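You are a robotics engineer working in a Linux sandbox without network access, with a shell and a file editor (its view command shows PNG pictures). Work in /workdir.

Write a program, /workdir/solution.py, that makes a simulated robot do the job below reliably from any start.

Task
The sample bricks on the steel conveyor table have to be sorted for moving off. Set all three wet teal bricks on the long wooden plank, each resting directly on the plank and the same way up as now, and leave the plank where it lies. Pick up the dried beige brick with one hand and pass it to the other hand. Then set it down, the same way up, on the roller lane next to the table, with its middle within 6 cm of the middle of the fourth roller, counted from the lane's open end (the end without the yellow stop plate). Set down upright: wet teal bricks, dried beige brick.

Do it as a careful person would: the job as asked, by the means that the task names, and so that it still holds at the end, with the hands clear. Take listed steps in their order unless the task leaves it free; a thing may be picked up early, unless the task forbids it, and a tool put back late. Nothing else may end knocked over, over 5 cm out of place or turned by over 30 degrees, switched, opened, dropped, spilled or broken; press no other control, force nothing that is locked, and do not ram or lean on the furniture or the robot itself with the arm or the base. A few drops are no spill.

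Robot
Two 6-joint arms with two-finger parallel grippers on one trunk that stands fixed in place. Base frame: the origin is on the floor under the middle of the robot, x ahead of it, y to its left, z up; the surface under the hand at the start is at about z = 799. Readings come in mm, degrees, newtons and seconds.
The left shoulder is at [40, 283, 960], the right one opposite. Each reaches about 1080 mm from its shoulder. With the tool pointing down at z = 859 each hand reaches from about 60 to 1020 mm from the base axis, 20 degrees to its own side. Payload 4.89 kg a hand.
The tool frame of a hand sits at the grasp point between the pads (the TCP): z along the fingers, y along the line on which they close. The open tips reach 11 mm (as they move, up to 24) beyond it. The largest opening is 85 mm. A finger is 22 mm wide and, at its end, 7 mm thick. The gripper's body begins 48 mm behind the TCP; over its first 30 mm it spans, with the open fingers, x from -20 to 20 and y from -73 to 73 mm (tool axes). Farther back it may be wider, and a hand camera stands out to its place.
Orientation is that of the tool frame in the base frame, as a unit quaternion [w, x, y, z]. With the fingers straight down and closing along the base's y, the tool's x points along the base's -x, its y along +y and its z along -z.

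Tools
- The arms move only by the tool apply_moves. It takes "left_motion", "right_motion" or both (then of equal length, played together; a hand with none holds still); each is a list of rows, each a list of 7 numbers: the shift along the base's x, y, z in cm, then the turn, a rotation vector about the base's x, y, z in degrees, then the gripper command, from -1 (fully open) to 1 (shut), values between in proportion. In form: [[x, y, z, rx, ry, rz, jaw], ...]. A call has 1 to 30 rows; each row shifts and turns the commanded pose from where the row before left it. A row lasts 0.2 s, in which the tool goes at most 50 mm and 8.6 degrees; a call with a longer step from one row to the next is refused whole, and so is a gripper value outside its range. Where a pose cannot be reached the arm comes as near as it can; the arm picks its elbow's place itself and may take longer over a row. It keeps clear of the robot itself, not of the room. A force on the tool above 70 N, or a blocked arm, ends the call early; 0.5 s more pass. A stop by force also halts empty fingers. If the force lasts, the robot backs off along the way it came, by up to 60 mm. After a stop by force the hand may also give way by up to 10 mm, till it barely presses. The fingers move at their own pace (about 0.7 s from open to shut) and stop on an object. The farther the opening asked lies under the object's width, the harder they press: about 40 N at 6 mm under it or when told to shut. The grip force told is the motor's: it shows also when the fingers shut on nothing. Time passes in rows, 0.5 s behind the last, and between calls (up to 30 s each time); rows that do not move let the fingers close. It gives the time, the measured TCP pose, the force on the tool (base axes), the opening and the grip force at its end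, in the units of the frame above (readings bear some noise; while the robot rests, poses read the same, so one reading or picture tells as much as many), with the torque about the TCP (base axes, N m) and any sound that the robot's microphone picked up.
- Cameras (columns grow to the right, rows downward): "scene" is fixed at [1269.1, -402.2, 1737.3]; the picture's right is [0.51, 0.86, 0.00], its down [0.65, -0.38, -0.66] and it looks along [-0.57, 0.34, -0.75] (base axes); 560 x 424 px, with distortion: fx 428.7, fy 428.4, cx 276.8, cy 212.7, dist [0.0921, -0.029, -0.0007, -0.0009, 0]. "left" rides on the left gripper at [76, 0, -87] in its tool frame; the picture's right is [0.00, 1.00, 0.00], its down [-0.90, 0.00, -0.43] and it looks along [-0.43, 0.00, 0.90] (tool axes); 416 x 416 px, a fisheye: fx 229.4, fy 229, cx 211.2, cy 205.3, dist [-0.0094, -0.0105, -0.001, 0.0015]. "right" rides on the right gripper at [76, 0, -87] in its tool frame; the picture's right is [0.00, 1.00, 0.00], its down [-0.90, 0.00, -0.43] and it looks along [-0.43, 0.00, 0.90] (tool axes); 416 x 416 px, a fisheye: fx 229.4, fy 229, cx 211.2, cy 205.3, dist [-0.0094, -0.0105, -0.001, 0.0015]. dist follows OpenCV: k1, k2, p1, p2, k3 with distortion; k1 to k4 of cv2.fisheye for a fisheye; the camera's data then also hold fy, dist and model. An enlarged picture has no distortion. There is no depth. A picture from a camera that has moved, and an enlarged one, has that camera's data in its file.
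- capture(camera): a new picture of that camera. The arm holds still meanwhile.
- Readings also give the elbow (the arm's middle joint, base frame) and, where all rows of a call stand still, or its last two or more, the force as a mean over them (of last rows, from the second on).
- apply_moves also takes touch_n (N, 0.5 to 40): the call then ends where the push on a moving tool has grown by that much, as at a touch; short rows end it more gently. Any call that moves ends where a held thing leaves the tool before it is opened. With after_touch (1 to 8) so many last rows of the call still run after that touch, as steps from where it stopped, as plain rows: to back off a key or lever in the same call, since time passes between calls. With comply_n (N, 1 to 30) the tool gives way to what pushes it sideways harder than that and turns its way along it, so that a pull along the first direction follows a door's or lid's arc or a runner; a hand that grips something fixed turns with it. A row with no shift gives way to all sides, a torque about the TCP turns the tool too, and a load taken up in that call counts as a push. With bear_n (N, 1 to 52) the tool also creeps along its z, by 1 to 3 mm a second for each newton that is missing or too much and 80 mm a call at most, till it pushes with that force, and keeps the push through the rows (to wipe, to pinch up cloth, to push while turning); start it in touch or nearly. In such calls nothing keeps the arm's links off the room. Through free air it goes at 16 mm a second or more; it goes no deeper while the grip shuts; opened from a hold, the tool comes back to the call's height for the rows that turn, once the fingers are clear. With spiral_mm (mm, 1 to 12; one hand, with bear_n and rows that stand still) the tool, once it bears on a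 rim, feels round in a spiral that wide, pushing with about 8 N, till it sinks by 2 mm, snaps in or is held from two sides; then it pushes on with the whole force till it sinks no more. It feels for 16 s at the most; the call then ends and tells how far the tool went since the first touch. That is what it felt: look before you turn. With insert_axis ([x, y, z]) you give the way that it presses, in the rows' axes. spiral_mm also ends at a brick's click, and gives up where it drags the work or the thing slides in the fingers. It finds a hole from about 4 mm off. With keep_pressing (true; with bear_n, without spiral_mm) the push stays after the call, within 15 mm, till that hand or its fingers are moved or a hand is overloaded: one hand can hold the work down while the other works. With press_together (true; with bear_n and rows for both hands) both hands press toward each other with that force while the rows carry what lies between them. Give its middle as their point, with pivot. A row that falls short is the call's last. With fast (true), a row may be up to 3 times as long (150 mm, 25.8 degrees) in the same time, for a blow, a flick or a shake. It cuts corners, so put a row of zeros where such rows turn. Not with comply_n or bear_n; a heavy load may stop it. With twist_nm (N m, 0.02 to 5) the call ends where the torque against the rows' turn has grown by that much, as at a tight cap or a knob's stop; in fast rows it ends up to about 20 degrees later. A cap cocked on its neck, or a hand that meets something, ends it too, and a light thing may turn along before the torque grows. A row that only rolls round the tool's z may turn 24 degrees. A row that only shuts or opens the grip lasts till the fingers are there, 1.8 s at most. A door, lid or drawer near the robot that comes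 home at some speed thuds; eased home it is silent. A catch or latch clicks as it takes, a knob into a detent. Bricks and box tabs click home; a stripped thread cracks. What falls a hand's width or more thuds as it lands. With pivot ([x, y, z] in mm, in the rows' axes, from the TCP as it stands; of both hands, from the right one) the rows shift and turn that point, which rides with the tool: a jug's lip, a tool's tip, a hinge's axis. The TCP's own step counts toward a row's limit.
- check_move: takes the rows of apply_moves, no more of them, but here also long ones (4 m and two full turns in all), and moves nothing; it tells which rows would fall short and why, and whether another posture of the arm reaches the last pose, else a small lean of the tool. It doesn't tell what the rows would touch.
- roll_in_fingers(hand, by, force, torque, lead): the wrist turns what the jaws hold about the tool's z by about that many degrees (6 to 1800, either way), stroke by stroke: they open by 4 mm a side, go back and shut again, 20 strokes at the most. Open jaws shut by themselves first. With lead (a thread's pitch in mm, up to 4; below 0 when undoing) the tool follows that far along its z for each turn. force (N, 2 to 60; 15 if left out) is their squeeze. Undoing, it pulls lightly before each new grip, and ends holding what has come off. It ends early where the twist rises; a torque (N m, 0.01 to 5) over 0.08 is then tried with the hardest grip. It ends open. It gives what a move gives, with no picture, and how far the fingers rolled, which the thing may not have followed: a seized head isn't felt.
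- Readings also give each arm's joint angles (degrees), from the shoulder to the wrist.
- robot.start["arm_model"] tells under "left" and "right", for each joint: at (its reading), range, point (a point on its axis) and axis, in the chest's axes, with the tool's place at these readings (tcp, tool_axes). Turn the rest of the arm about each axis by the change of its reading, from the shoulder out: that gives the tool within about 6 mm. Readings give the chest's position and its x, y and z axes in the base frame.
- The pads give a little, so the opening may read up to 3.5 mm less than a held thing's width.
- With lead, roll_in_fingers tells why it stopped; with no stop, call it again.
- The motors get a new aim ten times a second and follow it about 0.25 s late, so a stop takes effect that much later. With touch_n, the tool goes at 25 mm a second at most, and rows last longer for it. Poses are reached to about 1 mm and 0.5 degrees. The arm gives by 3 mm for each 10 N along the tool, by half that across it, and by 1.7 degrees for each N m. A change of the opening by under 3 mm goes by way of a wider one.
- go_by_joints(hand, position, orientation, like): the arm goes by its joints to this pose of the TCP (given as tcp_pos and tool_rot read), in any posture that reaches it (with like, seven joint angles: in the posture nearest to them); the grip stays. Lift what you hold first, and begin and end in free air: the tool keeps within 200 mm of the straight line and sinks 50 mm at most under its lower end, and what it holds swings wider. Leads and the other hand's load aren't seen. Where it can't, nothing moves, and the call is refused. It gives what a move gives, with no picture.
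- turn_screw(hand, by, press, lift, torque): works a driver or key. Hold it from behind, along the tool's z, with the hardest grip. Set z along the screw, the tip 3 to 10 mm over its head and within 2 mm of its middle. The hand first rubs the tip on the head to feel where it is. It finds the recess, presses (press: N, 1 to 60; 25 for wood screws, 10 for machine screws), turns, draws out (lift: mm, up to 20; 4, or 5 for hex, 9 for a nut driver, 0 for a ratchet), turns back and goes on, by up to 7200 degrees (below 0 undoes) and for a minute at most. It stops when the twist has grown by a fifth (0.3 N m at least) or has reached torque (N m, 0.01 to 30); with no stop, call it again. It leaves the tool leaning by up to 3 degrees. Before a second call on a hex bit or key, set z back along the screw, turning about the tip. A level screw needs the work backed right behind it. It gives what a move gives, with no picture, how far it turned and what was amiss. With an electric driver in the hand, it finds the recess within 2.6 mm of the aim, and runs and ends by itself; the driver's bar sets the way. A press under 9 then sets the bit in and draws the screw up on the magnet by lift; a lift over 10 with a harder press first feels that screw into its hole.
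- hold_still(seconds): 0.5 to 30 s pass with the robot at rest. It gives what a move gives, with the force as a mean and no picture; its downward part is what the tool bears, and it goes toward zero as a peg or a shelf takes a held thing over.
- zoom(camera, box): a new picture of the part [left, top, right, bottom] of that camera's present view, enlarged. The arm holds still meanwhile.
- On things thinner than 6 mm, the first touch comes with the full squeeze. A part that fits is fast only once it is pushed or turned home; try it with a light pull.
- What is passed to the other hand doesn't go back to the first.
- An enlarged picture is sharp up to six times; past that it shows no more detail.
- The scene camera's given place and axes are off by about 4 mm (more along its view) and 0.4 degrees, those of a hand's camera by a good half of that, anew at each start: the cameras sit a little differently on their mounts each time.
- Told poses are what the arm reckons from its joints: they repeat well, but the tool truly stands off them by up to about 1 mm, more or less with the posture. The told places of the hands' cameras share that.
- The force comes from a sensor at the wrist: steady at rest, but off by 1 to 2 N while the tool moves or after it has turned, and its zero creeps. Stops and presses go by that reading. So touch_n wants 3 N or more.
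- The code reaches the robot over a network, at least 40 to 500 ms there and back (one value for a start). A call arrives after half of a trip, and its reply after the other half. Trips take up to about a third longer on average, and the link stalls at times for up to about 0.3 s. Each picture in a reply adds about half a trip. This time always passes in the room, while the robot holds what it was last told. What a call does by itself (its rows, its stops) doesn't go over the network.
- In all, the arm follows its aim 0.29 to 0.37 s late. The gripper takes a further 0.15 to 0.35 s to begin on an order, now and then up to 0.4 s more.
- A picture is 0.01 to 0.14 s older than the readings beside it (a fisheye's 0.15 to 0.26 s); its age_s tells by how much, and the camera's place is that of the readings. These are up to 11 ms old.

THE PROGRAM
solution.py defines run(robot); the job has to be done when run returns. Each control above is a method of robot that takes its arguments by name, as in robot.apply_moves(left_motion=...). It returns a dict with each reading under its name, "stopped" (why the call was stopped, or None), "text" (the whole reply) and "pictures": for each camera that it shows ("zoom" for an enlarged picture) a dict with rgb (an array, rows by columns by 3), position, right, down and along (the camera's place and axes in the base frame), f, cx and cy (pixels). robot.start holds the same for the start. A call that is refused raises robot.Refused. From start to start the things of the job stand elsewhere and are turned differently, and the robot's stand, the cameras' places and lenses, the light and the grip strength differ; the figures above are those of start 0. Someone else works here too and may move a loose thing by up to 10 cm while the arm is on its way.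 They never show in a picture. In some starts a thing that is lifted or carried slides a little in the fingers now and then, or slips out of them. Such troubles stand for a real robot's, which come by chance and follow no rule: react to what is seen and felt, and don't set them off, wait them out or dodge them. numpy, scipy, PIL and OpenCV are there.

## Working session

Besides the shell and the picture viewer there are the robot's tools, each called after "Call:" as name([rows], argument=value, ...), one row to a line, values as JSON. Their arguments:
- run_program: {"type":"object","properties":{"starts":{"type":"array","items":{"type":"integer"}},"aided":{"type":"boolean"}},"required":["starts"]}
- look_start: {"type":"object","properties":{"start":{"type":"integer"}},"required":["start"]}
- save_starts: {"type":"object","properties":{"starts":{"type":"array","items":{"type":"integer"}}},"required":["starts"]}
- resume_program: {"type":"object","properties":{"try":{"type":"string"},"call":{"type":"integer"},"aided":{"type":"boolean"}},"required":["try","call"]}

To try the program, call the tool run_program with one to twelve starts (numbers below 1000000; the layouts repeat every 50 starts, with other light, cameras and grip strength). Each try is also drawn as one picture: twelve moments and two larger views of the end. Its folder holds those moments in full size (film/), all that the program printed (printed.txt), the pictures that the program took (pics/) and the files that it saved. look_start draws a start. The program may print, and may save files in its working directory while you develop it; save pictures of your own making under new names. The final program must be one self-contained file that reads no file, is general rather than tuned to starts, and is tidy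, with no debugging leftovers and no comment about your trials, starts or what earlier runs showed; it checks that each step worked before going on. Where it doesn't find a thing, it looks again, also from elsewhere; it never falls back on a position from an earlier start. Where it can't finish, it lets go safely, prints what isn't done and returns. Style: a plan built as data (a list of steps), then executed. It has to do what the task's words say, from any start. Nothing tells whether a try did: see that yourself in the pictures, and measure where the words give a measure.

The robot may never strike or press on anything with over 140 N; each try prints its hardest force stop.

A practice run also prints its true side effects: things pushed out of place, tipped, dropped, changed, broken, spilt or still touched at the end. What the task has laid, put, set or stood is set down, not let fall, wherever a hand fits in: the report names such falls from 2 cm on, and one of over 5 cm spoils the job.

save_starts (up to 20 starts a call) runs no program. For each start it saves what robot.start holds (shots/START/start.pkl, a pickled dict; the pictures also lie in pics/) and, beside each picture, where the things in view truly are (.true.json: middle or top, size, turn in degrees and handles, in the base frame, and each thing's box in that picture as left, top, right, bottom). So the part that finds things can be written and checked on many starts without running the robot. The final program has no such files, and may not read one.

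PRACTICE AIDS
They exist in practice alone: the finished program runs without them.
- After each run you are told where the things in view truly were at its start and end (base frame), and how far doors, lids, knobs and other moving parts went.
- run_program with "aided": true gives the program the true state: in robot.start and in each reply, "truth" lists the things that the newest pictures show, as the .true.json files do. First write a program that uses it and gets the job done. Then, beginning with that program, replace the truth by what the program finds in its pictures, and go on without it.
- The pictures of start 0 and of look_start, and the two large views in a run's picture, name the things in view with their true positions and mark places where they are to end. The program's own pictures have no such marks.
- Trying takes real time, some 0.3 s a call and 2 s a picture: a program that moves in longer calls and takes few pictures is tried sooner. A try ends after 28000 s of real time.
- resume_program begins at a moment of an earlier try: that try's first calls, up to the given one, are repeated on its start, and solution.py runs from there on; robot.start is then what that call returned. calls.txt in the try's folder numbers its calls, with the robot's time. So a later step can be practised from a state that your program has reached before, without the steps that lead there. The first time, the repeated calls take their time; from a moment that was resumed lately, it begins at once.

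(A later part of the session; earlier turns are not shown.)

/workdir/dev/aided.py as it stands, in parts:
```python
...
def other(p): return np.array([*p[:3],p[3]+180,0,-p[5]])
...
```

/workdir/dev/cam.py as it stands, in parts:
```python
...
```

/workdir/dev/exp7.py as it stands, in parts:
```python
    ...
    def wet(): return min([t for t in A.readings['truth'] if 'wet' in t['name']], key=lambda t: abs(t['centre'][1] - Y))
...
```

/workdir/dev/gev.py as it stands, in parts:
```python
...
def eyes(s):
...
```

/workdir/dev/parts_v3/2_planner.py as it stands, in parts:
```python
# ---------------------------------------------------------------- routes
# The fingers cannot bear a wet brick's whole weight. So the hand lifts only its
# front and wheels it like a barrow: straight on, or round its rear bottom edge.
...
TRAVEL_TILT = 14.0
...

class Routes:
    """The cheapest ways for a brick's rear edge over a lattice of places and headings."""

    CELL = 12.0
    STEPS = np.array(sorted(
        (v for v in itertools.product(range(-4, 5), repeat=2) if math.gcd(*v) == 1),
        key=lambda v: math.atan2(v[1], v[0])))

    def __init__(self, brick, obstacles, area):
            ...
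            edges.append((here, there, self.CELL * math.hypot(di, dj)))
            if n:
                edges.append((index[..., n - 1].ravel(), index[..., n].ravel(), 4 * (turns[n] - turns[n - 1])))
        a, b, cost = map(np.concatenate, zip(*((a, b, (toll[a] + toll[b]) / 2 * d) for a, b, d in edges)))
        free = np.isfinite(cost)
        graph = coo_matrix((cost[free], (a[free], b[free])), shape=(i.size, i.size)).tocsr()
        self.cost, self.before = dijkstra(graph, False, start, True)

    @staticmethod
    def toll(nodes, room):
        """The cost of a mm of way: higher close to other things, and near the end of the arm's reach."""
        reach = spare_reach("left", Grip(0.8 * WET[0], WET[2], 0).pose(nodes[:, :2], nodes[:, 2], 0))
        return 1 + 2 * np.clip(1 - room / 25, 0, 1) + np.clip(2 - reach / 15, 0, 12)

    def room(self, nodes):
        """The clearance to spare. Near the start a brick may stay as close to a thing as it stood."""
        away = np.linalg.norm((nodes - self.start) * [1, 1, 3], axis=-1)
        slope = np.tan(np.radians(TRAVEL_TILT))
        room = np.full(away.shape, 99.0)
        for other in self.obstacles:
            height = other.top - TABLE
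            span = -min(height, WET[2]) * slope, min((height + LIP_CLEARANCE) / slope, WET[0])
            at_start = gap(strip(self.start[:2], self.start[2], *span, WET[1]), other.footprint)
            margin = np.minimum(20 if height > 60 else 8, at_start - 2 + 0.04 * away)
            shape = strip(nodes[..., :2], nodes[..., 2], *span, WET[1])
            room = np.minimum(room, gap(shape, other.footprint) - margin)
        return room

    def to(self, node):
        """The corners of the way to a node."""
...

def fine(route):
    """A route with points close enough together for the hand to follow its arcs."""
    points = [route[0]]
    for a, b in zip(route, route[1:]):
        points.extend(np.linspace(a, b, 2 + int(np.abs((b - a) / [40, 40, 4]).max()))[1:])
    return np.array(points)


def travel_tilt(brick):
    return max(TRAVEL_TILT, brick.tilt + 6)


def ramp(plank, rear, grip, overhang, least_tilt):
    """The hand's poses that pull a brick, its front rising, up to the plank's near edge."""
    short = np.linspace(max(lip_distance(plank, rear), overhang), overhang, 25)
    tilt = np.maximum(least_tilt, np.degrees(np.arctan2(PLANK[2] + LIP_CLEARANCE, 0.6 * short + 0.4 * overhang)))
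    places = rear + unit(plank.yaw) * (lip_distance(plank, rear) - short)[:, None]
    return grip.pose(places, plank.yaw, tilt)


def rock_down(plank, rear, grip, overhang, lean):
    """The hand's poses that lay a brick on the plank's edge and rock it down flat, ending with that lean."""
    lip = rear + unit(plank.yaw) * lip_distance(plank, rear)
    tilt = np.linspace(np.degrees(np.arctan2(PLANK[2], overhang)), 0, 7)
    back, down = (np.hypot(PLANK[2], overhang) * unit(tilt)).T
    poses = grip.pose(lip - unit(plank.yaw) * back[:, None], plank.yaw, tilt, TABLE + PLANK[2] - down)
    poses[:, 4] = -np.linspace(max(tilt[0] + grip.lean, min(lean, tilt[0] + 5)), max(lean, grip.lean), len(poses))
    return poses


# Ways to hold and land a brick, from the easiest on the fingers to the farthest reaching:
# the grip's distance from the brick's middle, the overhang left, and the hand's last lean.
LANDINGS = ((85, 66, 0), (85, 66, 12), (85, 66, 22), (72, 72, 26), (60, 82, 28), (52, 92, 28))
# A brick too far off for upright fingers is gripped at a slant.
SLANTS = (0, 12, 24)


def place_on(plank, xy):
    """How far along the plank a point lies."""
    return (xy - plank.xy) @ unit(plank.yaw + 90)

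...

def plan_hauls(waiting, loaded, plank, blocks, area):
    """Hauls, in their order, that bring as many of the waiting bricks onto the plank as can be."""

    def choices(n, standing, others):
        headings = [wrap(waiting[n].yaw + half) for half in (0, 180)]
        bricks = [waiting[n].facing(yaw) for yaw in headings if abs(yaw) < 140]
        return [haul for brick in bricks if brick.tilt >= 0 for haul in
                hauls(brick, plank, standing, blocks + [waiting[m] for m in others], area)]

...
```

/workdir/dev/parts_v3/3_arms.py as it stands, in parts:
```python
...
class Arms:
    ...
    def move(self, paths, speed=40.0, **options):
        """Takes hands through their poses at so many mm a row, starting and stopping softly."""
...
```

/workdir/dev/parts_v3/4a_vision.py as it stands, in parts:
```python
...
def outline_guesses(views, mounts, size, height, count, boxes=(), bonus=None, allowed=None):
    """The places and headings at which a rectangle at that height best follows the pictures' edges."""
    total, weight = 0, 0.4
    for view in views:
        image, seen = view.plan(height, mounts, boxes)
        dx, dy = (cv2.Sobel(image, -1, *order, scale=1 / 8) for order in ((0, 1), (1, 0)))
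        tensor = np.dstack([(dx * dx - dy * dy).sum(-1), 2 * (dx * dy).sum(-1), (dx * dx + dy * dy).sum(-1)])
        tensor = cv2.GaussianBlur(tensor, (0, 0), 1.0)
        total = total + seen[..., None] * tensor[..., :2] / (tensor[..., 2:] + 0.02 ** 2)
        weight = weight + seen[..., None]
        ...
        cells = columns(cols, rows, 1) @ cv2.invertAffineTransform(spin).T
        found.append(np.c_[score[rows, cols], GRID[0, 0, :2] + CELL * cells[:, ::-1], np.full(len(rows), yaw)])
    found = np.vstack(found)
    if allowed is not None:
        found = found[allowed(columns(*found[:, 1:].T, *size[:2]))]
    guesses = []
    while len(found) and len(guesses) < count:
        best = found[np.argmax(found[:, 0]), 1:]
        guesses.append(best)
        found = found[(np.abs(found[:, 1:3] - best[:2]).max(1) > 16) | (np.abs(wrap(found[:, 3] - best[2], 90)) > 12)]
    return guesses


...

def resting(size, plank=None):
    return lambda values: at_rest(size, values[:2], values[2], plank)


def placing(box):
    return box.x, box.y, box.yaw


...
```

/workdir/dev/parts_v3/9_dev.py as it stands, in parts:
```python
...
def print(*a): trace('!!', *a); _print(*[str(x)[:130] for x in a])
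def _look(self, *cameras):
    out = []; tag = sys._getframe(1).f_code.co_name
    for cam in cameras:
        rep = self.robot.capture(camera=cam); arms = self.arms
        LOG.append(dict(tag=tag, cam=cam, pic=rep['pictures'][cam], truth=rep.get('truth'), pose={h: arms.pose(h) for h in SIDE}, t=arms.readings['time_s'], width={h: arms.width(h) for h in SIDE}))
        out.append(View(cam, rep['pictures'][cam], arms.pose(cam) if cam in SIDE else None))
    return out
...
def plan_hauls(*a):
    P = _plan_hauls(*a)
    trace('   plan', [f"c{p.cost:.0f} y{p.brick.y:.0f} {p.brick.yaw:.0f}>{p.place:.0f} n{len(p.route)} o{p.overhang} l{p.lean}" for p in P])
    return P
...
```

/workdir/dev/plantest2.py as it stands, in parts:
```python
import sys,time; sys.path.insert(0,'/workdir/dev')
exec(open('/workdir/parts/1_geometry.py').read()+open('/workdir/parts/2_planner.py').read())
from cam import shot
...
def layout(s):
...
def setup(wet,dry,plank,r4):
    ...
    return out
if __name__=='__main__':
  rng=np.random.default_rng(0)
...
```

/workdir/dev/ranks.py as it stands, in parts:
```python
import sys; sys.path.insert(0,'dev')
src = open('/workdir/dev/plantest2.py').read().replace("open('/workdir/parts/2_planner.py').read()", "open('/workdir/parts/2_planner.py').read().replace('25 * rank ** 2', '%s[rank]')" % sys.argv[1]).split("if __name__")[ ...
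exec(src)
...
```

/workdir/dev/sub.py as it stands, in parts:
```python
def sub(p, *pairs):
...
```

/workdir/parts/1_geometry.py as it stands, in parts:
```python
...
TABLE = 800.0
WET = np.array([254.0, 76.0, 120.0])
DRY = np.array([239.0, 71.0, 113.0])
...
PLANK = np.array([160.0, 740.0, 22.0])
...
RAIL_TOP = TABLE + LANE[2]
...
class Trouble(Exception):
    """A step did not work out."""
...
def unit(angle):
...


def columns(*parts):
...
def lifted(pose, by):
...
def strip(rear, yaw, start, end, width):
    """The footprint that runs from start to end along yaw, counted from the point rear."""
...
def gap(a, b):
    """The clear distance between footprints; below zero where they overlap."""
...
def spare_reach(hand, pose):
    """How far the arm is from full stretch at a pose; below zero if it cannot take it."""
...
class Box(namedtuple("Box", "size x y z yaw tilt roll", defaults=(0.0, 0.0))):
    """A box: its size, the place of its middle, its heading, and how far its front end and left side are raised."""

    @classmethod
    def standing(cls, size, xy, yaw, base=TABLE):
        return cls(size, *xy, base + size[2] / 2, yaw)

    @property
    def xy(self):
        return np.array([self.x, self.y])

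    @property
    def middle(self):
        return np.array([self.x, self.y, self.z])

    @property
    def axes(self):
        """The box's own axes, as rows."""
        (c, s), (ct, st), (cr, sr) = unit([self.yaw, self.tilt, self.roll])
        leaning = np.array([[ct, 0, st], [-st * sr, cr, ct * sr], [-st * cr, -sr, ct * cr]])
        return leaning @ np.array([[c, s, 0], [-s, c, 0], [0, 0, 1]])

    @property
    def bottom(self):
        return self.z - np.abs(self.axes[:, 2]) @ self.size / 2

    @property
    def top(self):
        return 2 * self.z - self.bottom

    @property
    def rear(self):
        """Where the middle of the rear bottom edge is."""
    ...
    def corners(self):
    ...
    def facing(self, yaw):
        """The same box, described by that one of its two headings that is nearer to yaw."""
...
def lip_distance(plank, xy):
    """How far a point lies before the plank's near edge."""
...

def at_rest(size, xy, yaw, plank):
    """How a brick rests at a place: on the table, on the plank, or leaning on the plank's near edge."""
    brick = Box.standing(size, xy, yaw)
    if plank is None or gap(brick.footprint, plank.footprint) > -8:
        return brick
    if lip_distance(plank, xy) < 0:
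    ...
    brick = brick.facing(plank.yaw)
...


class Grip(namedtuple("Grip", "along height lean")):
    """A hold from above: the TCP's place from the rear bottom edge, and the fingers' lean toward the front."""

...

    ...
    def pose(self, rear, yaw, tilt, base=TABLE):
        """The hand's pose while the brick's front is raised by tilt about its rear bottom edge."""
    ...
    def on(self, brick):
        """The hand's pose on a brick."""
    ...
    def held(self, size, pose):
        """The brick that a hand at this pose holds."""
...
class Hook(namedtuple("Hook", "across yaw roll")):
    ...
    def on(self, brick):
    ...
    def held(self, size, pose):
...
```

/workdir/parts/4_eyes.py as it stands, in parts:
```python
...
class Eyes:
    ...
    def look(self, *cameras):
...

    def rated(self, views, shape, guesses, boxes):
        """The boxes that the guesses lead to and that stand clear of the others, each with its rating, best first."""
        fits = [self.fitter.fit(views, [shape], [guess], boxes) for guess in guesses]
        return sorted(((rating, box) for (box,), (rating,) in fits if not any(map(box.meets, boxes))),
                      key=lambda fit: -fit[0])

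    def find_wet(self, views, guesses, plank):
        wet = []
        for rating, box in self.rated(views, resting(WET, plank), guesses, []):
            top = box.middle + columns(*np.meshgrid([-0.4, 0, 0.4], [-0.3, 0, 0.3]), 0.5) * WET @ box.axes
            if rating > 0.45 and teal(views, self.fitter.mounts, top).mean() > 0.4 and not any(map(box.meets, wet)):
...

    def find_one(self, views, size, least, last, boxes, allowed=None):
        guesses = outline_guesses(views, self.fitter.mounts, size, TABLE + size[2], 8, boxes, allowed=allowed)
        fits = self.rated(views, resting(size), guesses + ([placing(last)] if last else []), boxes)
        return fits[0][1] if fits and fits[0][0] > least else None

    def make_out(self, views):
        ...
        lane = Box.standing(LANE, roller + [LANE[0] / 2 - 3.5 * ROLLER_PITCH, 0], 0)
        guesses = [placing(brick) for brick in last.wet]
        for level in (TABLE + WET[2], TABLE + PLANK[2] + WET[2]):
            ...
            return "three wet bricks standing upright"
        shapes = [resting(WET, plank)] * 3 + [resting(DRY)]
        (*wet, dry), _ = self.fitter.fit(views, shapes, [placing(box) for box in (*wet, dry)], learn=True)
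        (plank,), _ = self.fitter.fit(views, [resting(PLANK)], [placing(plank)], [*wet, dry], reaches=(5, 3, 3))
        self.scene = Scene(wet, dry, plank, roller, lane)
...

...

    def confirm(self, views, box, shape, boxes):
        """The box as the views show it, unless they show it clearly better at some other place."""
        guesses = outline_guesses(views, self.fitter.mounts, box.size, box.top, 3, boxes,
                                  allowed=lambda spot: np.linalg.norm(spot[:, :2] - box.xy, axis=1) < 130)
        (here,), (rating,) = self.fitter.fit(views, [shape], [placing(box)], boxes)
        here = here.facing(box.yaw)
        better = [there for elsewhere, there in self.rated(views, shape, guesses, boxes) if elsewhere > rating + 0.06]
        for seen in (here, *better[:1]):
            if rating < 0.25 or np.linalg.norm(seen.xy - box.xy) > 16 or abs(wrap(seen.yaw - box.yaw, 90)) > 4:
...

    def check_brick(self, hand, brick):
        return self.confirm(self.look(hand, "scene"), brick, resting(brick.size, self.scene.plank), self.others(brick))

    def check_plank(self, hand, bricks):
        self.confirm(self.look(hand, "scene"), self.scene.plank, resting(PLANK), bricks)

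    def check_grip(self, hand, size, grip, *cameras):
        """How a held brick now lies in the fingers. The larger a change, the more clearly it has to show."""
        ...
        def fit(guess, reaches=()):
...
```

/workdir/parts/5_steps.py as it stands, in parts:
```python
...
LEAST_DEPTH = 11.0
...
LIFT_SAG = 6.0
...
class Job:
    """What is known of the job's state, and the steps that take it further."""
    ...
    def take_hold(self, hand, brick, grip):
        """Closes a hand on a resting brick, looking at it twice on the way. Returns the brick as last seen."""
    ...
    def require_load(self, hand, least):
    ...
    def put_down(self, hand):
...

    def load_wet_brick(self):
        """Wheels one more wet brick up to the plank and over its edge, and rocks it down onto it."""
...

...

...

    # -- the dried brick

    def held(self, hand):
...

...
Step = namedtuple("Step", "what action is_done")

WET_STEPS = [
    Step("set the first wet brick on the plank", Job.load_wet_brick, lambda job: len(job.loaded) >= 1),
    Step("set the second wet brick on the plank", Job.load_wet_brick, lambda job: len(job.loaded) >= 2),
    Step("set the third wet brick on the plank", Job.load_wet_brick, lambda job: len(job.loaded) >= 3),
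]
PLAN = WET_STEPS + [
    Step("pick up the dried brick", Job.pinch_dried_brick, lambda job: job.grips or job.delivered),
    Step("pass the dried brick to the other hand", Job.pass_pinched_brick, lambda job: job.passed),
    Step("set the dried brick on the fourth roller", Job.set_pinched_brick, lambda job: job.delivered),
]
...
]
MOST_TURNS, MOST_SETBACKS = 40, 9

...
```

```bash
cd /workdir; ls runs | tail -2; cat runs/031*/trace.txt
```

```text
030_start105
031_start105
   flat F [-11.4  -0.3  -2.5] g 20.3 | rear [606.  407.7 800. ] 0.0 0 grip [236.8  96.5  -0.6] plank [955.0, 300.0, 811.0] 0.0
   up F [ -4.4  -0.4 -21.1] g 20.5 | rear [610.  408.5 800.9] 0.0 9 grip [237.6  99.8   0.8] plank [955.0, 300.0, 811.0] 0.0
   pull F [ -6.9  -0.2 -21.5] g 20.8 | rear [651.  405.5 801.1] 0.0 6 grip [243.5 113.4   3.9] plank [955.0, 300.0, 811.0] 0.0
   down F [-13.3  -0.6   5.5] g 20.6 | rear [654.  406.3 799.1] 0.0 6 grip [249.8 110.6   0.9] plank [955.0, 300.0, 811.0] 0.0
   rear F [-0.3 -0.1  1.1] g 20.3 | rear [654.  407.2 799.1] 0.0 6 grip [20.3 95.1 -6.2] plank [955.0, 300.0, 811.0] 0.0
   level F [ -4.6   0.6 -16.4] g 20.6 | rear [652.1 406.5 817.8] 0.0 1 grip [21.1 95.  -7.4] plank [955.0, 300.0, 811.0] 0.0
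   push F [ -8.9   1.4 -17.2] g 20.7 | rear [696.1 406.2 821.8] 0.0 1 grip [22.1 99.4 -7.5] plank [955.0, 300.0, 811.0] 0.0
   push F [ -7.3   0.8 -18.1] g 20.3 | rear [742.2 407.  822.6] 0.0 2 grip [ 23.5 103.4  -7.8] plank [955.0, 300.0, 811.0] 0.0
   push F [ -7.2   0.4 -16.7] g 20.6 | rear [784.1 407.  821.8] 0.0 1 grip [21.8 99.8 -6.6] plank [955.0, 300.0, 811.0] 0.0
   push F [ -6.2   0.5 -12.5] g 20.9 | rear [828.1 406.5 821.8] 0.0 1 grip [ 22.6 101.4  -7.2] plank [955.0, 300.0, 811.0] 0.0
   end F [-0.4  0.7  0.9] g 0.0 | rear [826.  406.5 822. ] 0.0 0 grip [ 26.8 169.6  -6.1] plank [956.0, 300.0, 811.0] 0.0
   flat F [-13.9   0.5  -2.4] g 20.5 | rear [607.  147.5 800. ] -180.0 0 grip [237.3  96.   -0.9] plank [956.0, 300.0, 811.0] 0.0
   up F [ -4.3  -0.6 -23.4] g 20.9 | rear [612.3 147.5 798.9] -180.0 10 grip [238.6  98.2  -0. ] plank [956.0, 300.0, 811.0] 0.0
   pull F [ -4.3   3.  -22. ] g 21.2 | rear [662.9 148.  799.9] 180.0 9 grip [239.7 103.6   1.1] plank [956.0, 300.0, 811.0] 0.0
   down F [-11.2   2.9 -11.2] g 21.0 | rear [663.  148.2 800.1] 180.0 6 grip [240.1 103.4   0.7] plank [956.0, 300.0, 811.0] 0.0
   rear F [-0.7  3.3 -0.8] g 20.8 | rear [663.  148.  800.1] 180.0 6 grip [20.5 95.3 -6.2] plank [956.0, 300.0, 811.0] 0.0
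   level F [  1.    0.7 -19.7] g 20.8 | rear [662.  147.5 822. ] -180.0 0 grip [20.4 96.5 -6.8] plank [956.0, 300.0, 811.0] 0.0
   push F [-10.2   0.5 -17.9] g 20.7 | rear [703.1 147.3 822.8] 180.0 1 grip [ 21.2 101.5  -6.8] plank [956.0, 300.0, 811.0] 0.0
   push F [ -6.4   0.1 -18.8] g 20.0 | rear [747.1 147.8 820.8] 180.0 1 grip [ 21.2 100.6  -6.6] plank [956.0, 300.0, 811.0] 0.0
   push F [ -9.5   0.4 -17. ] g 20.7 | rear [787.1 148.  820.8] -180.0 1 grip [ 21.7 101.2  -7.1] plank [956.0, 300.0, 811.0] 0.0
   push F [ -8.9   0.3 -12.3] g 20.4 | rear [830.1 146.5 821.8] -180.0 1 grip [ 21.6 101.5  -7. ] plank [956.0, 300.0, 811.0] 0.0
   end F [-0.1  0.5 -0.8] g 0.0 | rear [828.  146.5 822. ] -180.0 0 grip [ 25.9 171.5  -5.7] plank [956.0, 300.0, 811.0] 0.0
```

```bash
cd /workdir; rm -rf dev/parts_v4; cp -r parts dev/parts_v4; cat dev/plantest3.py; echo ------; cat dev/vtest2.py | head -50; ls shots | wc -l
```

```text
import sys; sys.path.insert(0,'dev')
from plantest2 import *
rng=np.random.default_rng(0); bad=0; n=0; costs=[]
for rep in range(3):
  for s in range(30):
    wet,dry,plank,r4=layout(s); C=np.vstack([corners(t) for t in wet+[dry]]); xmin=r4[0]-200
    lane=Thing(np.array([540,360,30.]),r4[0]+70,r4[1],0,TABLE)
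    for k in range(200):
        i=rng.integers(3); d=unit(rng.uniform(0,360))*rng.uniform(40,100); w=wet[i]._replace(x=wet[i].x+d[0],y=wet[i].y+d[1],yaw=wet[i].yaw+rng.uniform(-15,15))
        if all(gap(w.footprint,o.footprint)>(22 if o.size[2]>50 else 8) for o in wet[:i]+wet[i+1:]+[dry,plank,lane]) and corners(w)[:,0].min()>xmin: wet[i]=w; break
    P=plan(wet,dry,plank,r4); n+=1; costs.append(max(p.cost for p in P) if P else 0)
    if len(P)<3: bad+=1; print(s,len(P),[(w.xy,round(w.yaw)) for w in wet],plank.xy,r4)
print(bad,n,np.percentile(costs,[50,75,90,100]))
------
from vtest import *
def tbox(t): return Box(np.array(t['size']),*t['centre'],t['yaw'],0.)
ims=[]
for n in RUNS:
    L=load(n)['log']; SS=surveys(L); G=Fitter()
    for S in SS[:3]+[[e] for e in L if e['tag']=='check'][:6]:
        B=[tbox(t) for t in truth(S,'wet brick')]
        G.fit([view(e) for e in S],[(lambda v,b=b:b) for b in B],[(0,0,0)]*len(B),learn=True)
    S=SS[0]; V=[view(e) for e in S]; F=Fitter(); B=[tbox(t) for t in truth(S,'wet brick')]
    F.fit(V,[resting(WET)]*3,[(b.x,b.y,b.yaw) for b in B],learn=True)
    print(n,'true L',G.mounts[1],'R',G.mounts[2],'learnt L',F.mounts[1])
    for nm,f in(('raw',Fitter()),('learnt',F),('true',G)):
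        out=[]
        for e in [e for e in L if e['tag']=='check'][1::2][:4]:
            p=e['pose']['left']; t=min([t for t in e['truth'] if 'brick' in t['name']],key=lambda t:np.linalg.norm(t['centre'][:2]-p[:2])); b=tbox(t).facing(p[3])
            (o,),r=f.fit([view(e)],[resting(b.size)],[(b.x+2,b.y-2,b.yaw+1)]); d=b.axes@(o.middle-b.middle); out.append(f'({d[0]:.1f} {d[1]:.1f} {o.yaw-b.yaw:.1f}|{r[0]:.2f})')
        print('    ',nm,*out)
    if n in('011_start9',):
        for k in(0,2,3): ims.append(draw(V[k],G.mounts,[tbox(t) for t in truth(S,'wooden plank')],2)[:620,100:760] if k<3 else draw(V[k],G.mounts,[tbox(t) for t in truth(S,'wooden plank')],2)[200:820,400:1060])
montage(ims,2)
30
```

```bash
cd /workdir; cat dev/plantest2.py | head -20; python3 - <<'E'
import sys, re; sys.path.insert(0, 'dev')
from sub import sub
def cut(p, a, b, new):
    s = open(p).read(); i = s.index(a); j = s.index(b, i) if b else len(s)
    open(p, 'w').write(s[:i] + new + s[j:])

cut('parts/1_geometry.py', 'def at_rest(', 'class Grip(', '''def leaning(brick, plank):
    """A brick at the same place that stands on the table with one end and leans on the plank's near edge."""
    heading, brick = brick.yaw, brick.facing(plank.yaw)._replace(tilt=0.0)
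    for _ in range(6):
        run = lip_distance(plank, brick.rear[:2]) / max(unit(brick.yaw) @ unit(plank.yaw), 0.3)
        brick = brick._replace(tilt=np.degrees(np.arctan2(PLANK[2], max(run, 40))))
    return brick._replace(z=brick.z + TABLE - brick.bottom).facing(heading)


def postures(brick, plank, play=20):
    """The ways in which a brick can rest at about its place: on the table, leaning on the plank, or on the plank."""
    if plank is None:
        return [brick]
    apart, before = gap(brick.footprint, plank.footprint), lip_distance(plank, brick.xy)
    ways = ((brick, apart > -play), (leaning(brick, plank), apart < play and before > -play),
            (brick._replace(z=brick.z + PLANK[2]), apart < 0 and before < play))
    return [way for way, possible in ways if possible]


''')
cut('parts/4a_vision.py', 'def resting(', 'def placing(', '''def resting(box, plank=None):
    """The shape of a box that rests the way this one does, at any place and heading."""
    def shape(values):
        moved = box._replace(x=values[0], y=values[1], yaw=values[2])
        return leaning(moved, plank) if box.tilt else moved
    return shape


''')
sub('parts/4_eyes.py',
('''    def rated(self, views, shape, guesses, boxes):
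        """The boxes that the guesses lead to and that stand clear of the others, each with its rating, best first."""
        fits = [self.fitter.fit(views, [shape], [guess], boxes) for guess in guesses]
''', '''    def rated(self, views, guesses, boxes, plank=None):
        """The boxes that the guesses lead to and that stand clear of the others, each with its rating, best first."""
        fits = [self.fitter.fit(views, [resting(guess, plank)], [placing(guess)], boxes) for guess in guesses]
'''),
('''        wet = []
        for rating, box in self.rated(views, resting(WET, plank), guesses, []):
''', '''        wet, guesses = [], [way for guess in guesses for way in postures(guess, plank)]
        for rating, box in self.rated(views, guesses, [], plank):
'''),
("fits = self.rated(views, resting(size), guesses + ([placing(last)] if last else []), boxes)", "fits = self.rated(views, guesses + ([last] if last else []), boxes)"),
("guesses = [placing(brick) for brick in last.wet]", "guesses = [Box.standing(WET, brick.xy, brick.yaw) for brick in last.wet]"),
('''        shapes = [resting(WET, plank)] * 3 + [resting(DRY)]
''', '''        shapes = [resting(box, plank) for box in (*wet, dry)]
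'''),
("[resting(PLANK)], [placing(plank)]", "[resting(plank)], [placing(plank)]"),
('''    def confirm(self, views, box, shape, boxes):
        """The box as the views show it, unless they show it clearly better at some other place."""
''', '''    def confirm(self, hand, box, boxes):
        """The box as the cameras show it, unless they show it clearly better at some other place."""
        views, plank = self.look(hand, "scene"), self.scene.plank
'''),
('''        (here,), (rating,) = self.fitter.fit(views, [shape], [placing(box)], boxes)
        here = here.facing(box.yaw)
        better = [there for elsewhere, there in self.rated(views, shape, guesses, boxes) if elsewhere > rating + 0.06]
''', '''        (here,), (rating,) = self.fitter.fit(views, [resting(box, plank)], [placing(box)], boxes)
        here = here.facing(box.yaw)
        guesses = [resting(box, plank)(placing(guess.facing(box.yaw))) for guess in guesses]
        better = [there for elsewhere, there in self.rated(views, guesses, boxes, plank) if elsewhere > rating + 0.06]
'''),
('''        return self.confirm(self.look(hand, "scene"), brick, resting(brick.size, self.scene.plank), self.others(brick))
''', '''        return self.confirm(hand, brick, self.others(brick))
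'''),
('''        self.confirm(self.look(hand, "scene"), self.scene.plank, resting(PLANK), bricks)
''', '''        self.confirm(hand, self.scene.plank, bricks)
'''))
sub('parts/4a_vision.py',
('''"""The places and headings at which a rectangle at that height best follows the pictures' edges."""''',
 '''"""Boxes on the table, at the places where a rectangle at that height best follows the pictures' edges."""'''),
("        guesses.append(best)\n", "        guesses.append(Box.standing(size, best[:2], best[2]))\n"))

P = 'parts/2_planner.py'
cut(P, '# The fingers cannot bear', 'class Routes', '''# The fingers cannot bear a wet brick's whole weight, so they only ever lift one end of it. The hand drags
# the brick by its front, straight on or round its rear bottom edge, and props the front on the plank's edge.
# Then it takes the rear end, lifts that level with the plank and pushes the brick on.

GRIP_DEPTH = 25.0
FRONT = Grip(along=WET[0] - 18, height=WET[2] - GRIP_DEPTH, lean=0.0)
REAR = FRONT._replace(along=18.0)
SLANTS = (0, 12, 24)  # a brick too far off for upright fingers is gripped at a slant
RAISED = 14.0  # a brick's tilt while its front is over, or close to, the plank or the lane
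LIP_CLEARANCE = 9.0
PROPPED, OVERHANG = 212.0, 66.0  # how far a brick's rear lies before the plank's edge: when propped, and at the end
LEAST_PITCH, EASY_PITCH = 116.0, 134.0
GIVEN_UP = 1e4
Haul = namedtuple("Haul", "cost brick grip legs place end")


''')
cut(P, '    @staticmethod\n    def toll', '    def room(', '''    def toll(self, nodes, room):
        """The cost of a mm of way: higher close to other things, with the front raised, and at the end of reach."""
        reach = spare_reach("left", FRONT.pose(nodes[:, :2], nodes[:, 2], 0))
        return 1 + 2 * np.clip(1 - room / 25, 0, 1) + 1.5 * self.must_raise(nodes) + np.clip(2 - reach / 15, 0, 12)

    def must_raise(self, nodes):
        shape = strip(nodes[:, :2], nodes[:, 2], 0, WET[0], WET[1])
        return np.any([gap(shape, other.footprint) < 12 for other in self.obstacles if other.top <= RAIL_TOP], 0)

''')
sub(P, ("slope = np.tan(np.radians(TRAVEL_TILT))", "slope = np.tan(np.radians(RAISED))"))
cut(P, 'def fine(route)', 'def plan_hauls', '''def fine(route):
    """A route with points every few mm."""
    points = [route[0]]
    for a, b in zip(route, route[1:]):
        points.extend(np.linspace(a, b, 2 + int(np.abs((b - a) / [6, 6, 1.5]).max()))[1:])
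    return np.array(points)


def cut_into_legs(way, raised, first_tilt, last_tilt):
    """Legs of points [x, y, yaw, tilt]. The tilt changes on the spot; with the front raised, the legs are short."""
    tilts = np.where(raised[:-1] | raised[1:], max(RAISED, first_tilt + 6), 0)
    legs, before = [], first_tilt
    for run in np.split(np.arange(len(tilts)), np.flatnonzero(np.diff(tilts)) + 1):
        tilt = tilts[run[0]]
        legs.append(columns(*way[run[0]], np.linspace(before, tilt, 5)))
        legs += np.array_split(columns(*way[run + 1].T, tilt), math.ceil(len(run) / 20) if tilt else 1)
        before = tilt
    return legs + [columns(*way[-1], np.linspace(before, last_tilt, 5))]


def place_on(plank, xy):
    """How far along the plank a point lies."""
    return (xy - plank.xy) @ unit(plank.yaw + 90)


def pushed_on(plank, rear, yaw):
    """The brick as it stands on the plank after a straight push."""
    way = (lip_distance(plank, rear) - OVERHANG) / (unit(yaw) @ unit(plank.yaw))
    return Box.standing(WET, rear + unit(yaw) * (way + WET[0] / 2), yaw, plank.top)


def room_to_push(plank, rear, yaw, blocks):
    """The clearance of the lane along which a brick is pushed onto the plank."""
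    lane = strip(rear, yaw, -30, lip_distance(plank, rear) + PLANK[0] + 30, WET[1])
    return np.min([gap(lane, other.footprint) for other in blocks], 0)


def fingers_fit(brick, grip, blocks):
    fingers = strip(brick.rear[:2], brick.yaw, grip.along - 15, grip.along + 15, 102)
    return all(gap(fingers, other.footprint) > 0 for other in blocks if other.top > RAIL_TOP)


def hauls(brick, plank, loaded, blocks, area):
    """The cheapest haul of a brick, front first, to each free place at the plank's edge."""
    blocks = blocks + loaded
    if not fingers_fit(brick, FRONT, blocks):
        return []
    routes = Routes(brick, blocks + [plank], area)
    nodes = np.flatnonzero(np.isfinite(routes.cost) & (np.abs(routes.nodes[:, 2] - plank.yaw) < 7.5))
    rear = routes.nodes[nodes, :2]
    short, place = lip_distance(plank, rear), place_on(plank, rear)
    room = room_to_push(plank, rear, plank.yaw, blocks)
    pitch = np.abs(place[:, None] - [place_on(plank, other.xy) for other in loaded]).min(1, initial=EASY_PITCH)
    cost = routes.cost[nodes] + short * (1 + 2 * np.clip(1 - (room - 20) / 25, 0, 1))
    cost += 4 * np.abs(routes.nodes[nodes, 2] - plank.yaw) + 6 * (EASY_PITCH - pitch)
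    usable = (short > 160) & (np.abs(place) < PLANK[1] / 2 - WET[1] / 2 - 30) & (room > 18) & (pitch >= LEAST_PITCH)
    usable &= routes.room(columns(rear[:, 0], rear[:, 1], plank.yaw)) >= 0
    found, tried = [], set()
    for n in sorted(np.flatnonzero(usable), key=cost.__getitem__):
        if place[n] // 15 in tried:
            continue
        tried.add(place[n] // 15)
        left = min(short[n], PROPPED)
        last = rear[n] + unit(plank.yaw) * (short[n] - left)
        way = fine(np.vstack([routes.to(nodes[n]), [*rear[n], plank.yaw], [*last, plank.yaw]]))
        legs = cut_into_legs(way, routes.must_raise(way), brick.tilt, np.degrees(np.arctan2(PLANK[2], left)))
        points = np.vstack(legs)
        for slant in SLANTS:
            grip = FRONT._replace(height=FRONT.height + slant / 6, lean=slant)
            if spare_reach("left", grip.pose(points[:, :2], points[:, 2], points[:, 3])).min() > 16:
                found.append(Haul(cost[n] + 20 * slant, brick, grip, legs, place[n], pushed_on(plank, last, plank.yaw)))
                break
    return found


''')

S = 'parts/5_steps.py'
cut(S, '    @property\n    def loaded', '    @property\n    def delivered', '''    @property
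    def propped(self):
        """The wet bricks that lie on the plank's edge, ready to be pushed on."""
        plank, found = self.scene.plank, []
        for brick in (brick.facing(plank.yaw) for brick in self.scene.wet):
            rear, others = brick.rear[:2], self.eyes.others(brick)
            if (brick.top > TABLE + WET[2] + 5 and OVERHANG + 25 < lip_distance(plank, rear) < WET[0] - 12
                    and abs(brick.yaw - plank.yaw) < 10 and room_to_push(plank, rear, brick.yaw, others) > 5
                    and fingers_fit(brick, REAR, others)):
                found.append(brick)
        return found

    @property
    def loaded(self):
        return [brick for brick in self.scene.wet
                if brick.bottom > TABLE + PLANK[2] / 2 and not any(map(brick.meets, self.propped))]

''')
cut(S, '    def load_wet_brick', '    # -- the dried brick\n', '''    def prop_wet_brick(self):
        """Drags one more wet brick up to the plank, and sets its front end down on the plank's edge."""
        scene, arms, hand = self.scene, self.arms, "left"
        waiting = [brick for brick in scene.wet if brick.bottom < TABLE + PLANK[2] / 2]
        plan = plan_hauls(waiting, self.loaded, scene.plank, [scene.dry, scene.lane], self.known_table + [[-3], [0]])
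        if not plan:
            raise Trouble("no way leads to a free place on the plank")
        grip, legs = plan[0].grip, plan[0].legs
        brick = self.take_hold(hand, plan[0].brick, grip)
        shift = brick.rear[:2] - legs[0][0, :2]
        for leg in legs:
            if leg[0, 3] >= RAISED:
                self.require_load(hand, 8)
                grip = self.check_grip(hand, WET, -np.inf if leg is legs[-1] else LEAST_DEPTH)
            elif leg[-1, 3] >= RAISED:
                self.eyes.check_plank(hand, [*self.eyes.others(brick), grip.held(WET, arms.pose(hand))])
            poses = grip.pose(leg[:, :2] + shift, leg[:, 2], leg[:, 3])
            arms.move({hand: lifted(poses, LIFT_SAG if leg is legs[0] else 0)}, speed=14 if len(leg) > 5 else 7)
        self.put_down(hand)

    def push_wet_brick(self):
        """Lifts a propped brick's rear end level with the plank, and pushes the brick onto it."""
        arms, hand = self.arms, "left"
        brick = self.take_hold(hand, self.propped[0], REAR)
        rear, end = brick.rear[:2], pushed_on(self.scene.plank, brick.rear[:2], brick.yaw)
        arms.move({hand: [REAR.pose(rear, end.yaw, 0, end.bottom + LIFT_SAG)]}, speed=5)
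        for place in np.linspace(rear, end.rear[:2], 3)[1:]:
            grip = self.check_grip(hand, WET, 5)
            arms.move({hand: [grip.pose(place, end.yaw, 0, end.bottom)]}, speed=10)
        self.put_down(hand)

''')
cut(S, 'WET_STEPS = [', 'PLAN = WET', '''WET_STEPS = [
    Step("prop the first wet brick on the plank", Job.prop_wet_brick, lambda job: len(job.loaded + job.propped) >= 1),
    Step("push the first wet brick onto the plank", Job.push_wet_brick, lambda job: len(job.loaded) >= 1),
    Step("prop the second wet brick on the plank", Job.prop_wet_brick, lambda job: len(job.loaded + job.propped) >= 2),
    Step("push the second wet brick onto the plank", Job.push_wet_brick, lambda job: len(job.loaded) >= 2),
    Step("prop the third wet brick on the plank", Job.prop_wet_brick, lambda job: len(job.loaded + job.propped) >= 3),
    Step("push the third wet brick onto the plank", Job.push_wet_brick, lambda job: len(job.loaded) >= 3),
]
''')
sub(S, ("MOST_TURNS, MOST_SETBACKS = 40, 9", "MOST_TURNS, MOST_SETBACKS = 50, 9"))
sub('parts/9_dev.py', ("n{len(p.route)} o{p.overhang} l{p.lean}", "n{len(p.legs)} up{sum(len(l) for l in p.legs if l[0, 3] > 13 and l[-1, 3] > 13)} s{p.grip.lean}"),
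 ("tag = sys._getframe(1).f_code.co_name", "tag = sys._getframe(1).f_code.co_name"))
E
sh dev/build.sh dev
```

```text
import sys,time; sys.path.insert(0,'/workdir/dev')
exec(open('/workdir/parts/1_geometry.py').read()+open('/workdir/parts/2_planner.py').read())
from cam import shot
np.set_printoptions(precision=0,suppress=True,linewidth=200)
def layout(s):
    d,tr=shot(s)
    f=lambda n,sz:[Box.standing(sz,t['centre'][:2],wrap(t['yaw'],90)) for t in tr if t['name']==n]
    r4=[t for t in tr if t['name']=='fourth lane roller'][0]['centre']
    return f('wet brick',WET),f('dried brick',DRY)[0],f('wooden plank',PLANK)[0],r4
def setup(wet,dry,plank,r4):
    C=np.vstack([t.corners[:,:2] for t in wet+[dry,plank]]); area=np.array([C.min(0)-3,C.max(0)]); area[0,0]=min(area[0,0],r4[0]-152)
    return [dry,Box.standing(np.array([540,360,30.]),(r4[0]+110,r4[1]),0)],area
def simulate(wet,dry,plank,r4,rng):
    """replan after each haul, with landing noise"""
    blocks,area=setup(wet,dry,plank,r4); wet=list(wet); loaded=[]; out=[]
    while wet:
        P=plan_hauls(wet,loaded,plank,blocks,area)
        if not P: break
        h=P[0]; out.append(h); wet=[w._replace(x=w.x+rng.normal(0,1),y=w.y+rng.normal(0,1),yaw=w.yaw+rng.normal(0,.3)) for w in wet if np.linalg.norm(w.xy-h.brick.xy)>1]
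        loaded.append(h.end._replace(y=h.end.y+rng.normal(0,3)))
```

```bash
cd /workdir; cat > dev/plantest4.py <<'E'
import sys; sys.path.insert(0,'/workdir/dev')
src = open('/workdir/dev/plantest2.py').read(); exec(src[:src.index('def simulate')])
from multiprocessing import Pool
def simulate(wet,dry,plank,r4,rng):
    blocks,area=setup(wet,dry,plank,r4); wet=list(wet); loaded=[]; out=[]
    while wet:
        P=plan_hauls(wet,loaded,plank,blocks,area)
        if not P: break
        h=P[0]; out.append(h); wet=[w._replace(x=w.x+rng.normal(0,1),y=w.y+rng.normal(0,1),yaw=w.yaw+rng.normal(0,.3)) for w in wet if np.linalg.norm(w.xy-h.brick.xy)>1]
        loaded.append(h.end._replace(y=h.end.y+rng.normal(0,3)))
    return out
def fmt(p): return f"c{p.cost:.0f} y{p.brick.y:.0f} {p.brick.yaw:.0f}>{p.place:.0f} n{len(p.legs)} pts{sum(map(len, p.legs))} up{sum(len(l) for l in p.legs if l[0, 3] > 13 and l[-1, 3] > 13)} s{p.grip.lean}"
def one(s):
    t = time.time(); rng = np.random.default_rng(s); wet,dry,plank,r4 = layout(s % 30)
    if s >= 30:
        blocks, area = setup(wet,dry,plank,r4)
        for k in range(200):
            i=rng.integers(3); d=unit(rng.uniform(0,360))*rng.uniform(40,100); w=wet[i]._replace(x=wet[i].x+d[0],y=wet[i].y+d[1],yaw=wet[i].yaw+rng.uniform(-15,15))
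            if all(gap(w.footprint,o.footprint)>(22 if o.size[2]>50 else 8) for o in wet[:i]+wet[i+1:]+blocks+[plank]) and w.corners[:,0].min()>r4[0]-200: wet[i]=w; break
    P = simulate(wet,dry,plank,r4,rng)
    return s, len(P), round(time.time() - t), plank.xy, [fmt(p) for p in P]
if __name__ == '__main__':
    with Pool(2) as Q:
        for r in Q.imap(one, range(int(sys.argv[1]), int(sys.argv[2]))):
            if r[0] < 30 or r[1] < 3: print(*r)
E
python3 dev/plantest4.py 0 30
```

```text
0 3 4 [889. 250.] ['c493 y87 -27>-105 n5 pts63 up10 s0', 'c411 y338 13>59 n5 pts50 up10 s0', 'c709 y-91 3>-298 n5 pts98 up10 s0']
1 3 3 [795. 300.] ['c391 y188 -20>-73 n5 pts42 up10 s0', 'c361 y351 0>51 n5 pts32 up10 s0', 'c458 y-9 0>-297 n5 pts58 up10 s0']
2 3 4 [830. 425.] ['c290 y424 0>-1 n5 pts31 up10 s0', 'c349 y257 -16>-137 n5 pts40 up10 s0', 'c2305 y-43 19>-301 n11 pts262 up54 s12']
3 3 6 [903. 379.] ['c424 y475 29>52 n5 pts51 up10 s0', 'c1366 y216 -101>-91 n7 pts147 up47 s0', 'c1454 y-67 -9>-301 n5 pts179 up10 s12']
4 3 5 [830. 438.] ['c303 y579 0>141 n5 pts33 up10 s0', 'c630 y-41 -70>-297 n5 pts86 up10 s0', 'c306 y305 0>-133 n5 pts33 up10 s0']
5 3 5 [955. 300.] ['c473 y358 -23>108 n5 pts61 up10 s0', 'c429 y123 -12>-151 n5 pts53 up10 s0', 'c1322 y-71 -6>-301 n5 pts146 up10 s12']
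6 3 4 [820. 493.] ['c375 y571 -24>130 n5 pts44 up10 s0', 'c316 y269 -4>-216 n5 pts34 up10 s0', 'c1395 y109 19>-81 n5 pts200 up10 s0']
7 3 4 [880. 353.] ['c368 y131 -20>-174 n5 pts42 up10 s0', 'c429 y381 34>-36 n5 pts53 up10 s0', 'c1878 y-68 14>-299 n9 pts255 up25 s0']
8 3 6 [817. 242.] ['c542 y74 55>-298 n5 pts71 up10 s0', 'c717 y474 -48>302 n6 pts63 up29 s0', 'c295 y286 0>49 n5 pts31 up10 s0']
9 3 3 [988. 300.] ['c801 y218 2>-13 n9 pts111 up15 s0', 'c935 y93 -3>-163 n5 pts111 up10 s0', 'c891 y-10 -1>-296 n5 pts80 up10 s12']
10 3 3 [785. 314.] ['c444 y445 -38>223 n5 pts55 up10 s0', 'c351 y183 -14>-94 n5 pts40 up10 s0', 'c486 y5 5>-298 n9 pts66 up21 s0']
11 3 6 [937. 374.] ['c402 y384 -15>50 n5 pts48 up10 s0', 'c783 y170 -0>-175 n6 pts56 up21 s0', 'c544 y1 -46>-302 n5 pts71 up10 s0']
12 3 4 [830. 397.] ['c423 y416 24>-33 n5 pts50 up10 s0', 'c361 y242 1>-157 n5 pts30 up10 s0', 'c636 y14 -60>-298 n6 pts63 up28 s0']
13 3 2 [880. 261.] ['c594 y312 31>0 n6 pts47 up22 s0', 'c788 y21 -5>-261 n6 pts58 up24 s0', 'c329 y132 0>-130 n5 pts32 up10 s0']
14 3 5 [795. 380.] ['c348 y364 -3>-1 n5 pts31 up14 s0', 'c624 y560 38>130 n6 pts56 up26 s0', 'c1032 y144 -89>-137 n7 pts100 up43 s0']
15 3 4 [880. 268.] ['c357 y281 5>7 n5 pts40 up10 s0', 'c510 y110 -22>-120 n5 pts46 up10 s0', 'c986 y-61 7>-301 n5 pts120 up15 s0']
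16 3 4 [836. 336.] ['c323 y359 0>44 n5 pts36 up10 s0', 'c558 y80 -26>-164 n5 pts74 up10 s0', 'c1207 y-99 12>-298 n5 pts179 up10 s0']
17 3 5 [780. 217.] ['c369 y287 -13>99 n5 pts43 up10 s0', 'c1306 y31 -5>-70 n5 pts185 up10 s0', 'c701 y-93 -0>-286 n6 pts57 up21 s0']
18 3 4 [830. 480.] ['c318 y588 -1>110 n5 pts34 up10 s0', 'c391 y375 16>-134 n5 pts46 up10 s0', 'c451 y200 -8>-264 n5 pts42 up10 s0']
19 3 3 [830. 347.] ['c439 y464 -24>159 n5 pts50 up10 s0', 'c787 y215 51>-173 n7 pts63 up42 s0', 'c595 y39 0>-297 n5 pts69 up10 s0']
20 3 4 [823. 307.] ['c773 y-9 -72>-171 n8 pts75 up37 s0', 'c614 y461 14>137 n6 pts44 up24 s0', 'c405 y304 -16>7 n5 pts45 up10 s0']
21 3 4 [830. 358.] ['c307 y228 0>-130 n5 pts33 up10 s0', 'c416 y375 10>-7 n5 pts39 up10 s0', 'c1051 y12 -133>-289 n6 pts134 up31 s0']
22 3 7 [800. 387.] ['c282 y295 0>-104 n5 pts29 up10 s0', 'c1270 y515 -88>154 n5 pts186 up10 s0', 'c1596 y9 49>-301 n6 pts178 up36 s0']
23 3 4 [965. 350.] ['c294 y524 -5>185 n5 pts31 up10 s0', 'c328 y55 -14>-264 n5 pts36 up10 s0', 'c328 y282 4>-76 n5 pts36 up10 s0']
24 3 3 [830. 226.] ['c432 y323 -32>164 n5 pts53 up10 s0', 'c633 y-60 16>-294 n6 pts44 up28 s0', 'c320 y82 7>-159 n5 pts35 up10 s0']
25 3 4 [780. 181.] ['c680 y69 22>-119 n6 pts50 up26 s0', 'c336 y-72 -3>-249 n5 pts36 up10 s0', 'c1519 y371 -87>100 n5 pts218 up10 s0']
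26 3 5 [920. 250.] ['c634 y492 -50>298 n6 pts66 up21 s0', 'c483 y155 23>-111 n5 pts55 up10 s0', 'c405 y-39 -22>-249 n5 pts49 up10 s0']
27 3 3 [830. 204.] ['c483 y254 0>50 n5 pts33 up10 s0', 'c1789 y48 31>-104 n6 pts197 up22 s0', 'c1828 y-133 12>-301 n14 pts126 up79 s0']
28 3 3 [780. 170.] ['c345 y218 -6>61 n5 pts40 up10 s0', 'c376 y-82 -8>-234 n5 pts43 up10 s0', 'c338 y99 -3>-65 n5 pts30 up10 s0']
29 3 6 [794. 342.] ['c473 y474 26>55 n5 pts55 up10 s0', 'c414 y174 -17>-151 n5 pts43 up10 s0', 'c852 y-43 -75>-279 n10 pts84 up43 s0']
```

```bash
cd /workdir; timeout 500 python3 dev/plantest4.py 30 150
```

```text
(no output)
```

Call:
run_program(starts=[105,127], aided=true)

```text
start 105: the program ran to its end; ended at 576 s after 357 calls; force stops 0; side effects: none; picture: runs/032_start105/film.png
truly, at the start (base frame, mm): wet brick middle [611.0, 358.0, 860.0], turned -23.0 degrees; wooden plank middle [955.0, 300.0, 811.0], turned 0.0 degrees; wet brick middle [730.0, -70.0, 860.0], turned -6.0 degrees; wet brick middle [634.0, 122.0, 860.0], turned 168.0 degrees; dried brick middle [678.0, 717.0, 856.0], turned 124.0 degrees; roller lane top [620.0, -330.0, 800.0], turned -90.0 degrees; third lane roller middle [613.0, -330.0, 780.0], turned to 0.0 degrees (shut 0.0, open 360.0); fourth lane roller middle [657.0, -330.0, 780.0], turned to 0.0 degrees (shut 0.0, open 360.0); second lane roller middle [569.0, -330.0, 780.0], turned to 0.0 degrees (shut 0.0, open 360.0); fifth lane roller middle [701.0, -330.0, 780.0], turned to 0.0 degrees (shut 0.0, open 360.0); first lane roller middle [525.0, -330.0, 780.0], turned to 0.0 degrees (shut 0.0, open 360.0); sixth lane roller middle [745.0, -330.0, 780.0], turned to 0.0 degrees (shut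 0.0, open 360.0); seventh lane roller middle [789.0, -330.0, 780.0], turned to 0.0 degrees (shut 0.0, open 360.0); eighth lane roller middle [833.0, -330.0, 780.0], turned to 0.0 degrees (shut 0.0, open 360.0); ninth lane roller middle [877.0, -330.0, 780.0], turned to 0.0 degrees (shut 0.0, open 360.0); tenth lane roller middle [921.0, -330.0, 780.0], turned to 0.0 degrees (shut 0.0, open 360.0)
truly, at the end (base frame, mm): wet brick middle [938.0, 411.0, 882.0], turned 0.0 degrees; wooden plank middle [956.0, 300.0, 811.0], turned 0.0 degrees; wet brick middle [935.0, 4.0, 882.0], turned -1.0 degrees; wet brick middle [939.0, 148.0, 882.0], turned 180.0 degrees; dried brick middle [657.0, -324.0, 856.0], turned -180.0 degrees
truly, parts that move: third lane roller turns from 0 (shut) to 360 (open) degrees: 0 at the start, 0 to 0 on the way, -0 at the end; fourth lane roller turns from 0 (shut) to 360 (open) degrees: 0 at the start, 0 to 0 on the way, -0 at the end; second lane roller turns from 0 (shut) to 360 (open) degrees: 0 at the start, 0 to 0 on the way, -0 at the end; fifth lane roller turns from 0 (shut) to 360 (open) degrees: 0 at the start, 0 to 0 on the way, -0 at the end; first lane roller turns from 0 (shut) to 360 (open) degrees: 0 at the start, 0 to 0 on the way, -0 at the end; sixth lane roller turns from 0 (shut) to 360 (open) degrees: 0 at the start, 0 to 0 on the way, -0 at the end; seventh lane roller turns from 0 (shut) to 360 (open) degrees: 0 at the start, 0 to 0 on the way, -0 at the end; eighth lane roller turns from 0 (shut) to 360 (open) degrees: 0 at the start, 0 to 0 on the way, -0 at the end
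While trying to prop the third wet brick on the plank: stopped in row 6 (left hand): the held thing left the tool; the commanded p
While trying to prop the third wet brick on the plank: no way leads to a free place on the plank
While trying to pick up the dried brick: stopped in row 21 (left hand): the held thing left the tool; the commanded pose is now th
While trying to pick up the dried brick: stopped in row 21 (left hand): the held thing left the tool; the commanded pose is now th

start 127: the program ran to its end; ended at 643 s after 320 calls; force stops 1, the hardest at 70 N; side effects: none; picture: runs/032_start127/film.png
truly, at the start (base frame, mm): wet brick middle [570.0, 254.0, 860.0], turned 0.0 degrees; wooden plank middle [830.0, 204.0, 811.0], turned 0.0 degrees; wet brick middle [594.0, -133.0, 860.0], turned -168.0 degrees; wet brick middle [606.0, 47.0, 860.0], turned 31.0 degrees; dried brick middle [614.0, 450.0, 856.0], turned -122.0 degrees; roller lane top [570.0, -380.0, 800.0], turned -90.0 degrees; third lane roller middle [563.0, -380.0, 780.0], turned to 0.0 degrees (shut 0.0, open 360.0); second lane roller middle [519.0, -380.0, 780.0], turned to 0.0 degrees (shut 0.0, open 360.0); fourth lane roller middle [607.0, -380.0, 780.0], turned to 0.0 degrees (shut 0.0, open 360.0); first lane roller middle [475.0, -380.0, 780.0], turned to 0.0 degrees (shut 0.0, open 360.0); fifth lane roller middle [651.0, -380.0, 780.0], turned to 0.0 degrees (shut 0.0, open 360.0); sixth lane roller middle [695.0, -380.0, 780.0], turned to 0.0 degrees (shut 0.0, open 360.0); seventh lane roller middle [739.0, -380.0, 780.0], turned to 0.0 degrees (shut 0.0, open 360.0); eighth lane roller middle [783.0, -380.0, 780.0], turned to 0.0 degrees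 (shut 0.0, open 360.0); ninth lane roller middle [827.0, -380.0, 780.0], turned to 0.0 degrees (shut 0.0, open 360.0); tenth lane roller middle [871.0, -380.0, 780.0], turned to 0.0 degrees (shut 0.0, open 360.0)
truly, at the end (base frame, mm): wet brick middle [809.0, 254.0, 882.0], turned 0.0 degrees; wooden plank middle [831.0, 204.0, 811.0], turned 0.0 degrees; wet brick middle [810.0, -98.0, 882.0], turned -180.0 degrees; wet brick middle [810.0, 40.0, 882.0], turned 0.0 degrees; dried brick middle [605.0, -384.0, 856.0], turned 180.0 degrees; first lane roller middle [475.0, -380.0, 780.0], turned to 0.0 degrees (shut 0.0, open 360.0); second lane roller middle [519.0, -380.0, 780.0], turned to 0.0 degrees (shut 0.0, open 360.0)
truly, parts that move: third lane roller turns from 0 (shut) to 360 (open) degrees: 0 at the start, 0 to 0 on the way, 0 at the end; second lane roller turns from 0 (shut) to 360 (open) degrees: 0 at the start, 0 to 0 on the way, 0 at the end; fourth lane roller turns from 0 (shut) to 360 (open) degrees: 0 at the start, 0 to 0 on the way, 0 at the end; first lane roller turns from 0 (shut) to 360 (open) degrees: 0 at the start, 0 to 0 on the way, 0 at the end; fifth lane roller turns from 0 (shut) to 360 (open) degrees: 0 at the start, 0 to 0 on the way, 0 at the end; sixth lane roller turns from 0 (shut) to 360 (open) degrees: 0 at the start, 0 to 0 on the way, 0 at the end; seventh lane roller turns from 0 (shut) to 360 (open) degrees: 0 at the start, 0 to 0 on the way, 0 at the end; eighth lane roller turns from 0 (shut) to 360 (open) degrees: 0 at the start, 0 to 0 on the way, 0 at the end
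```

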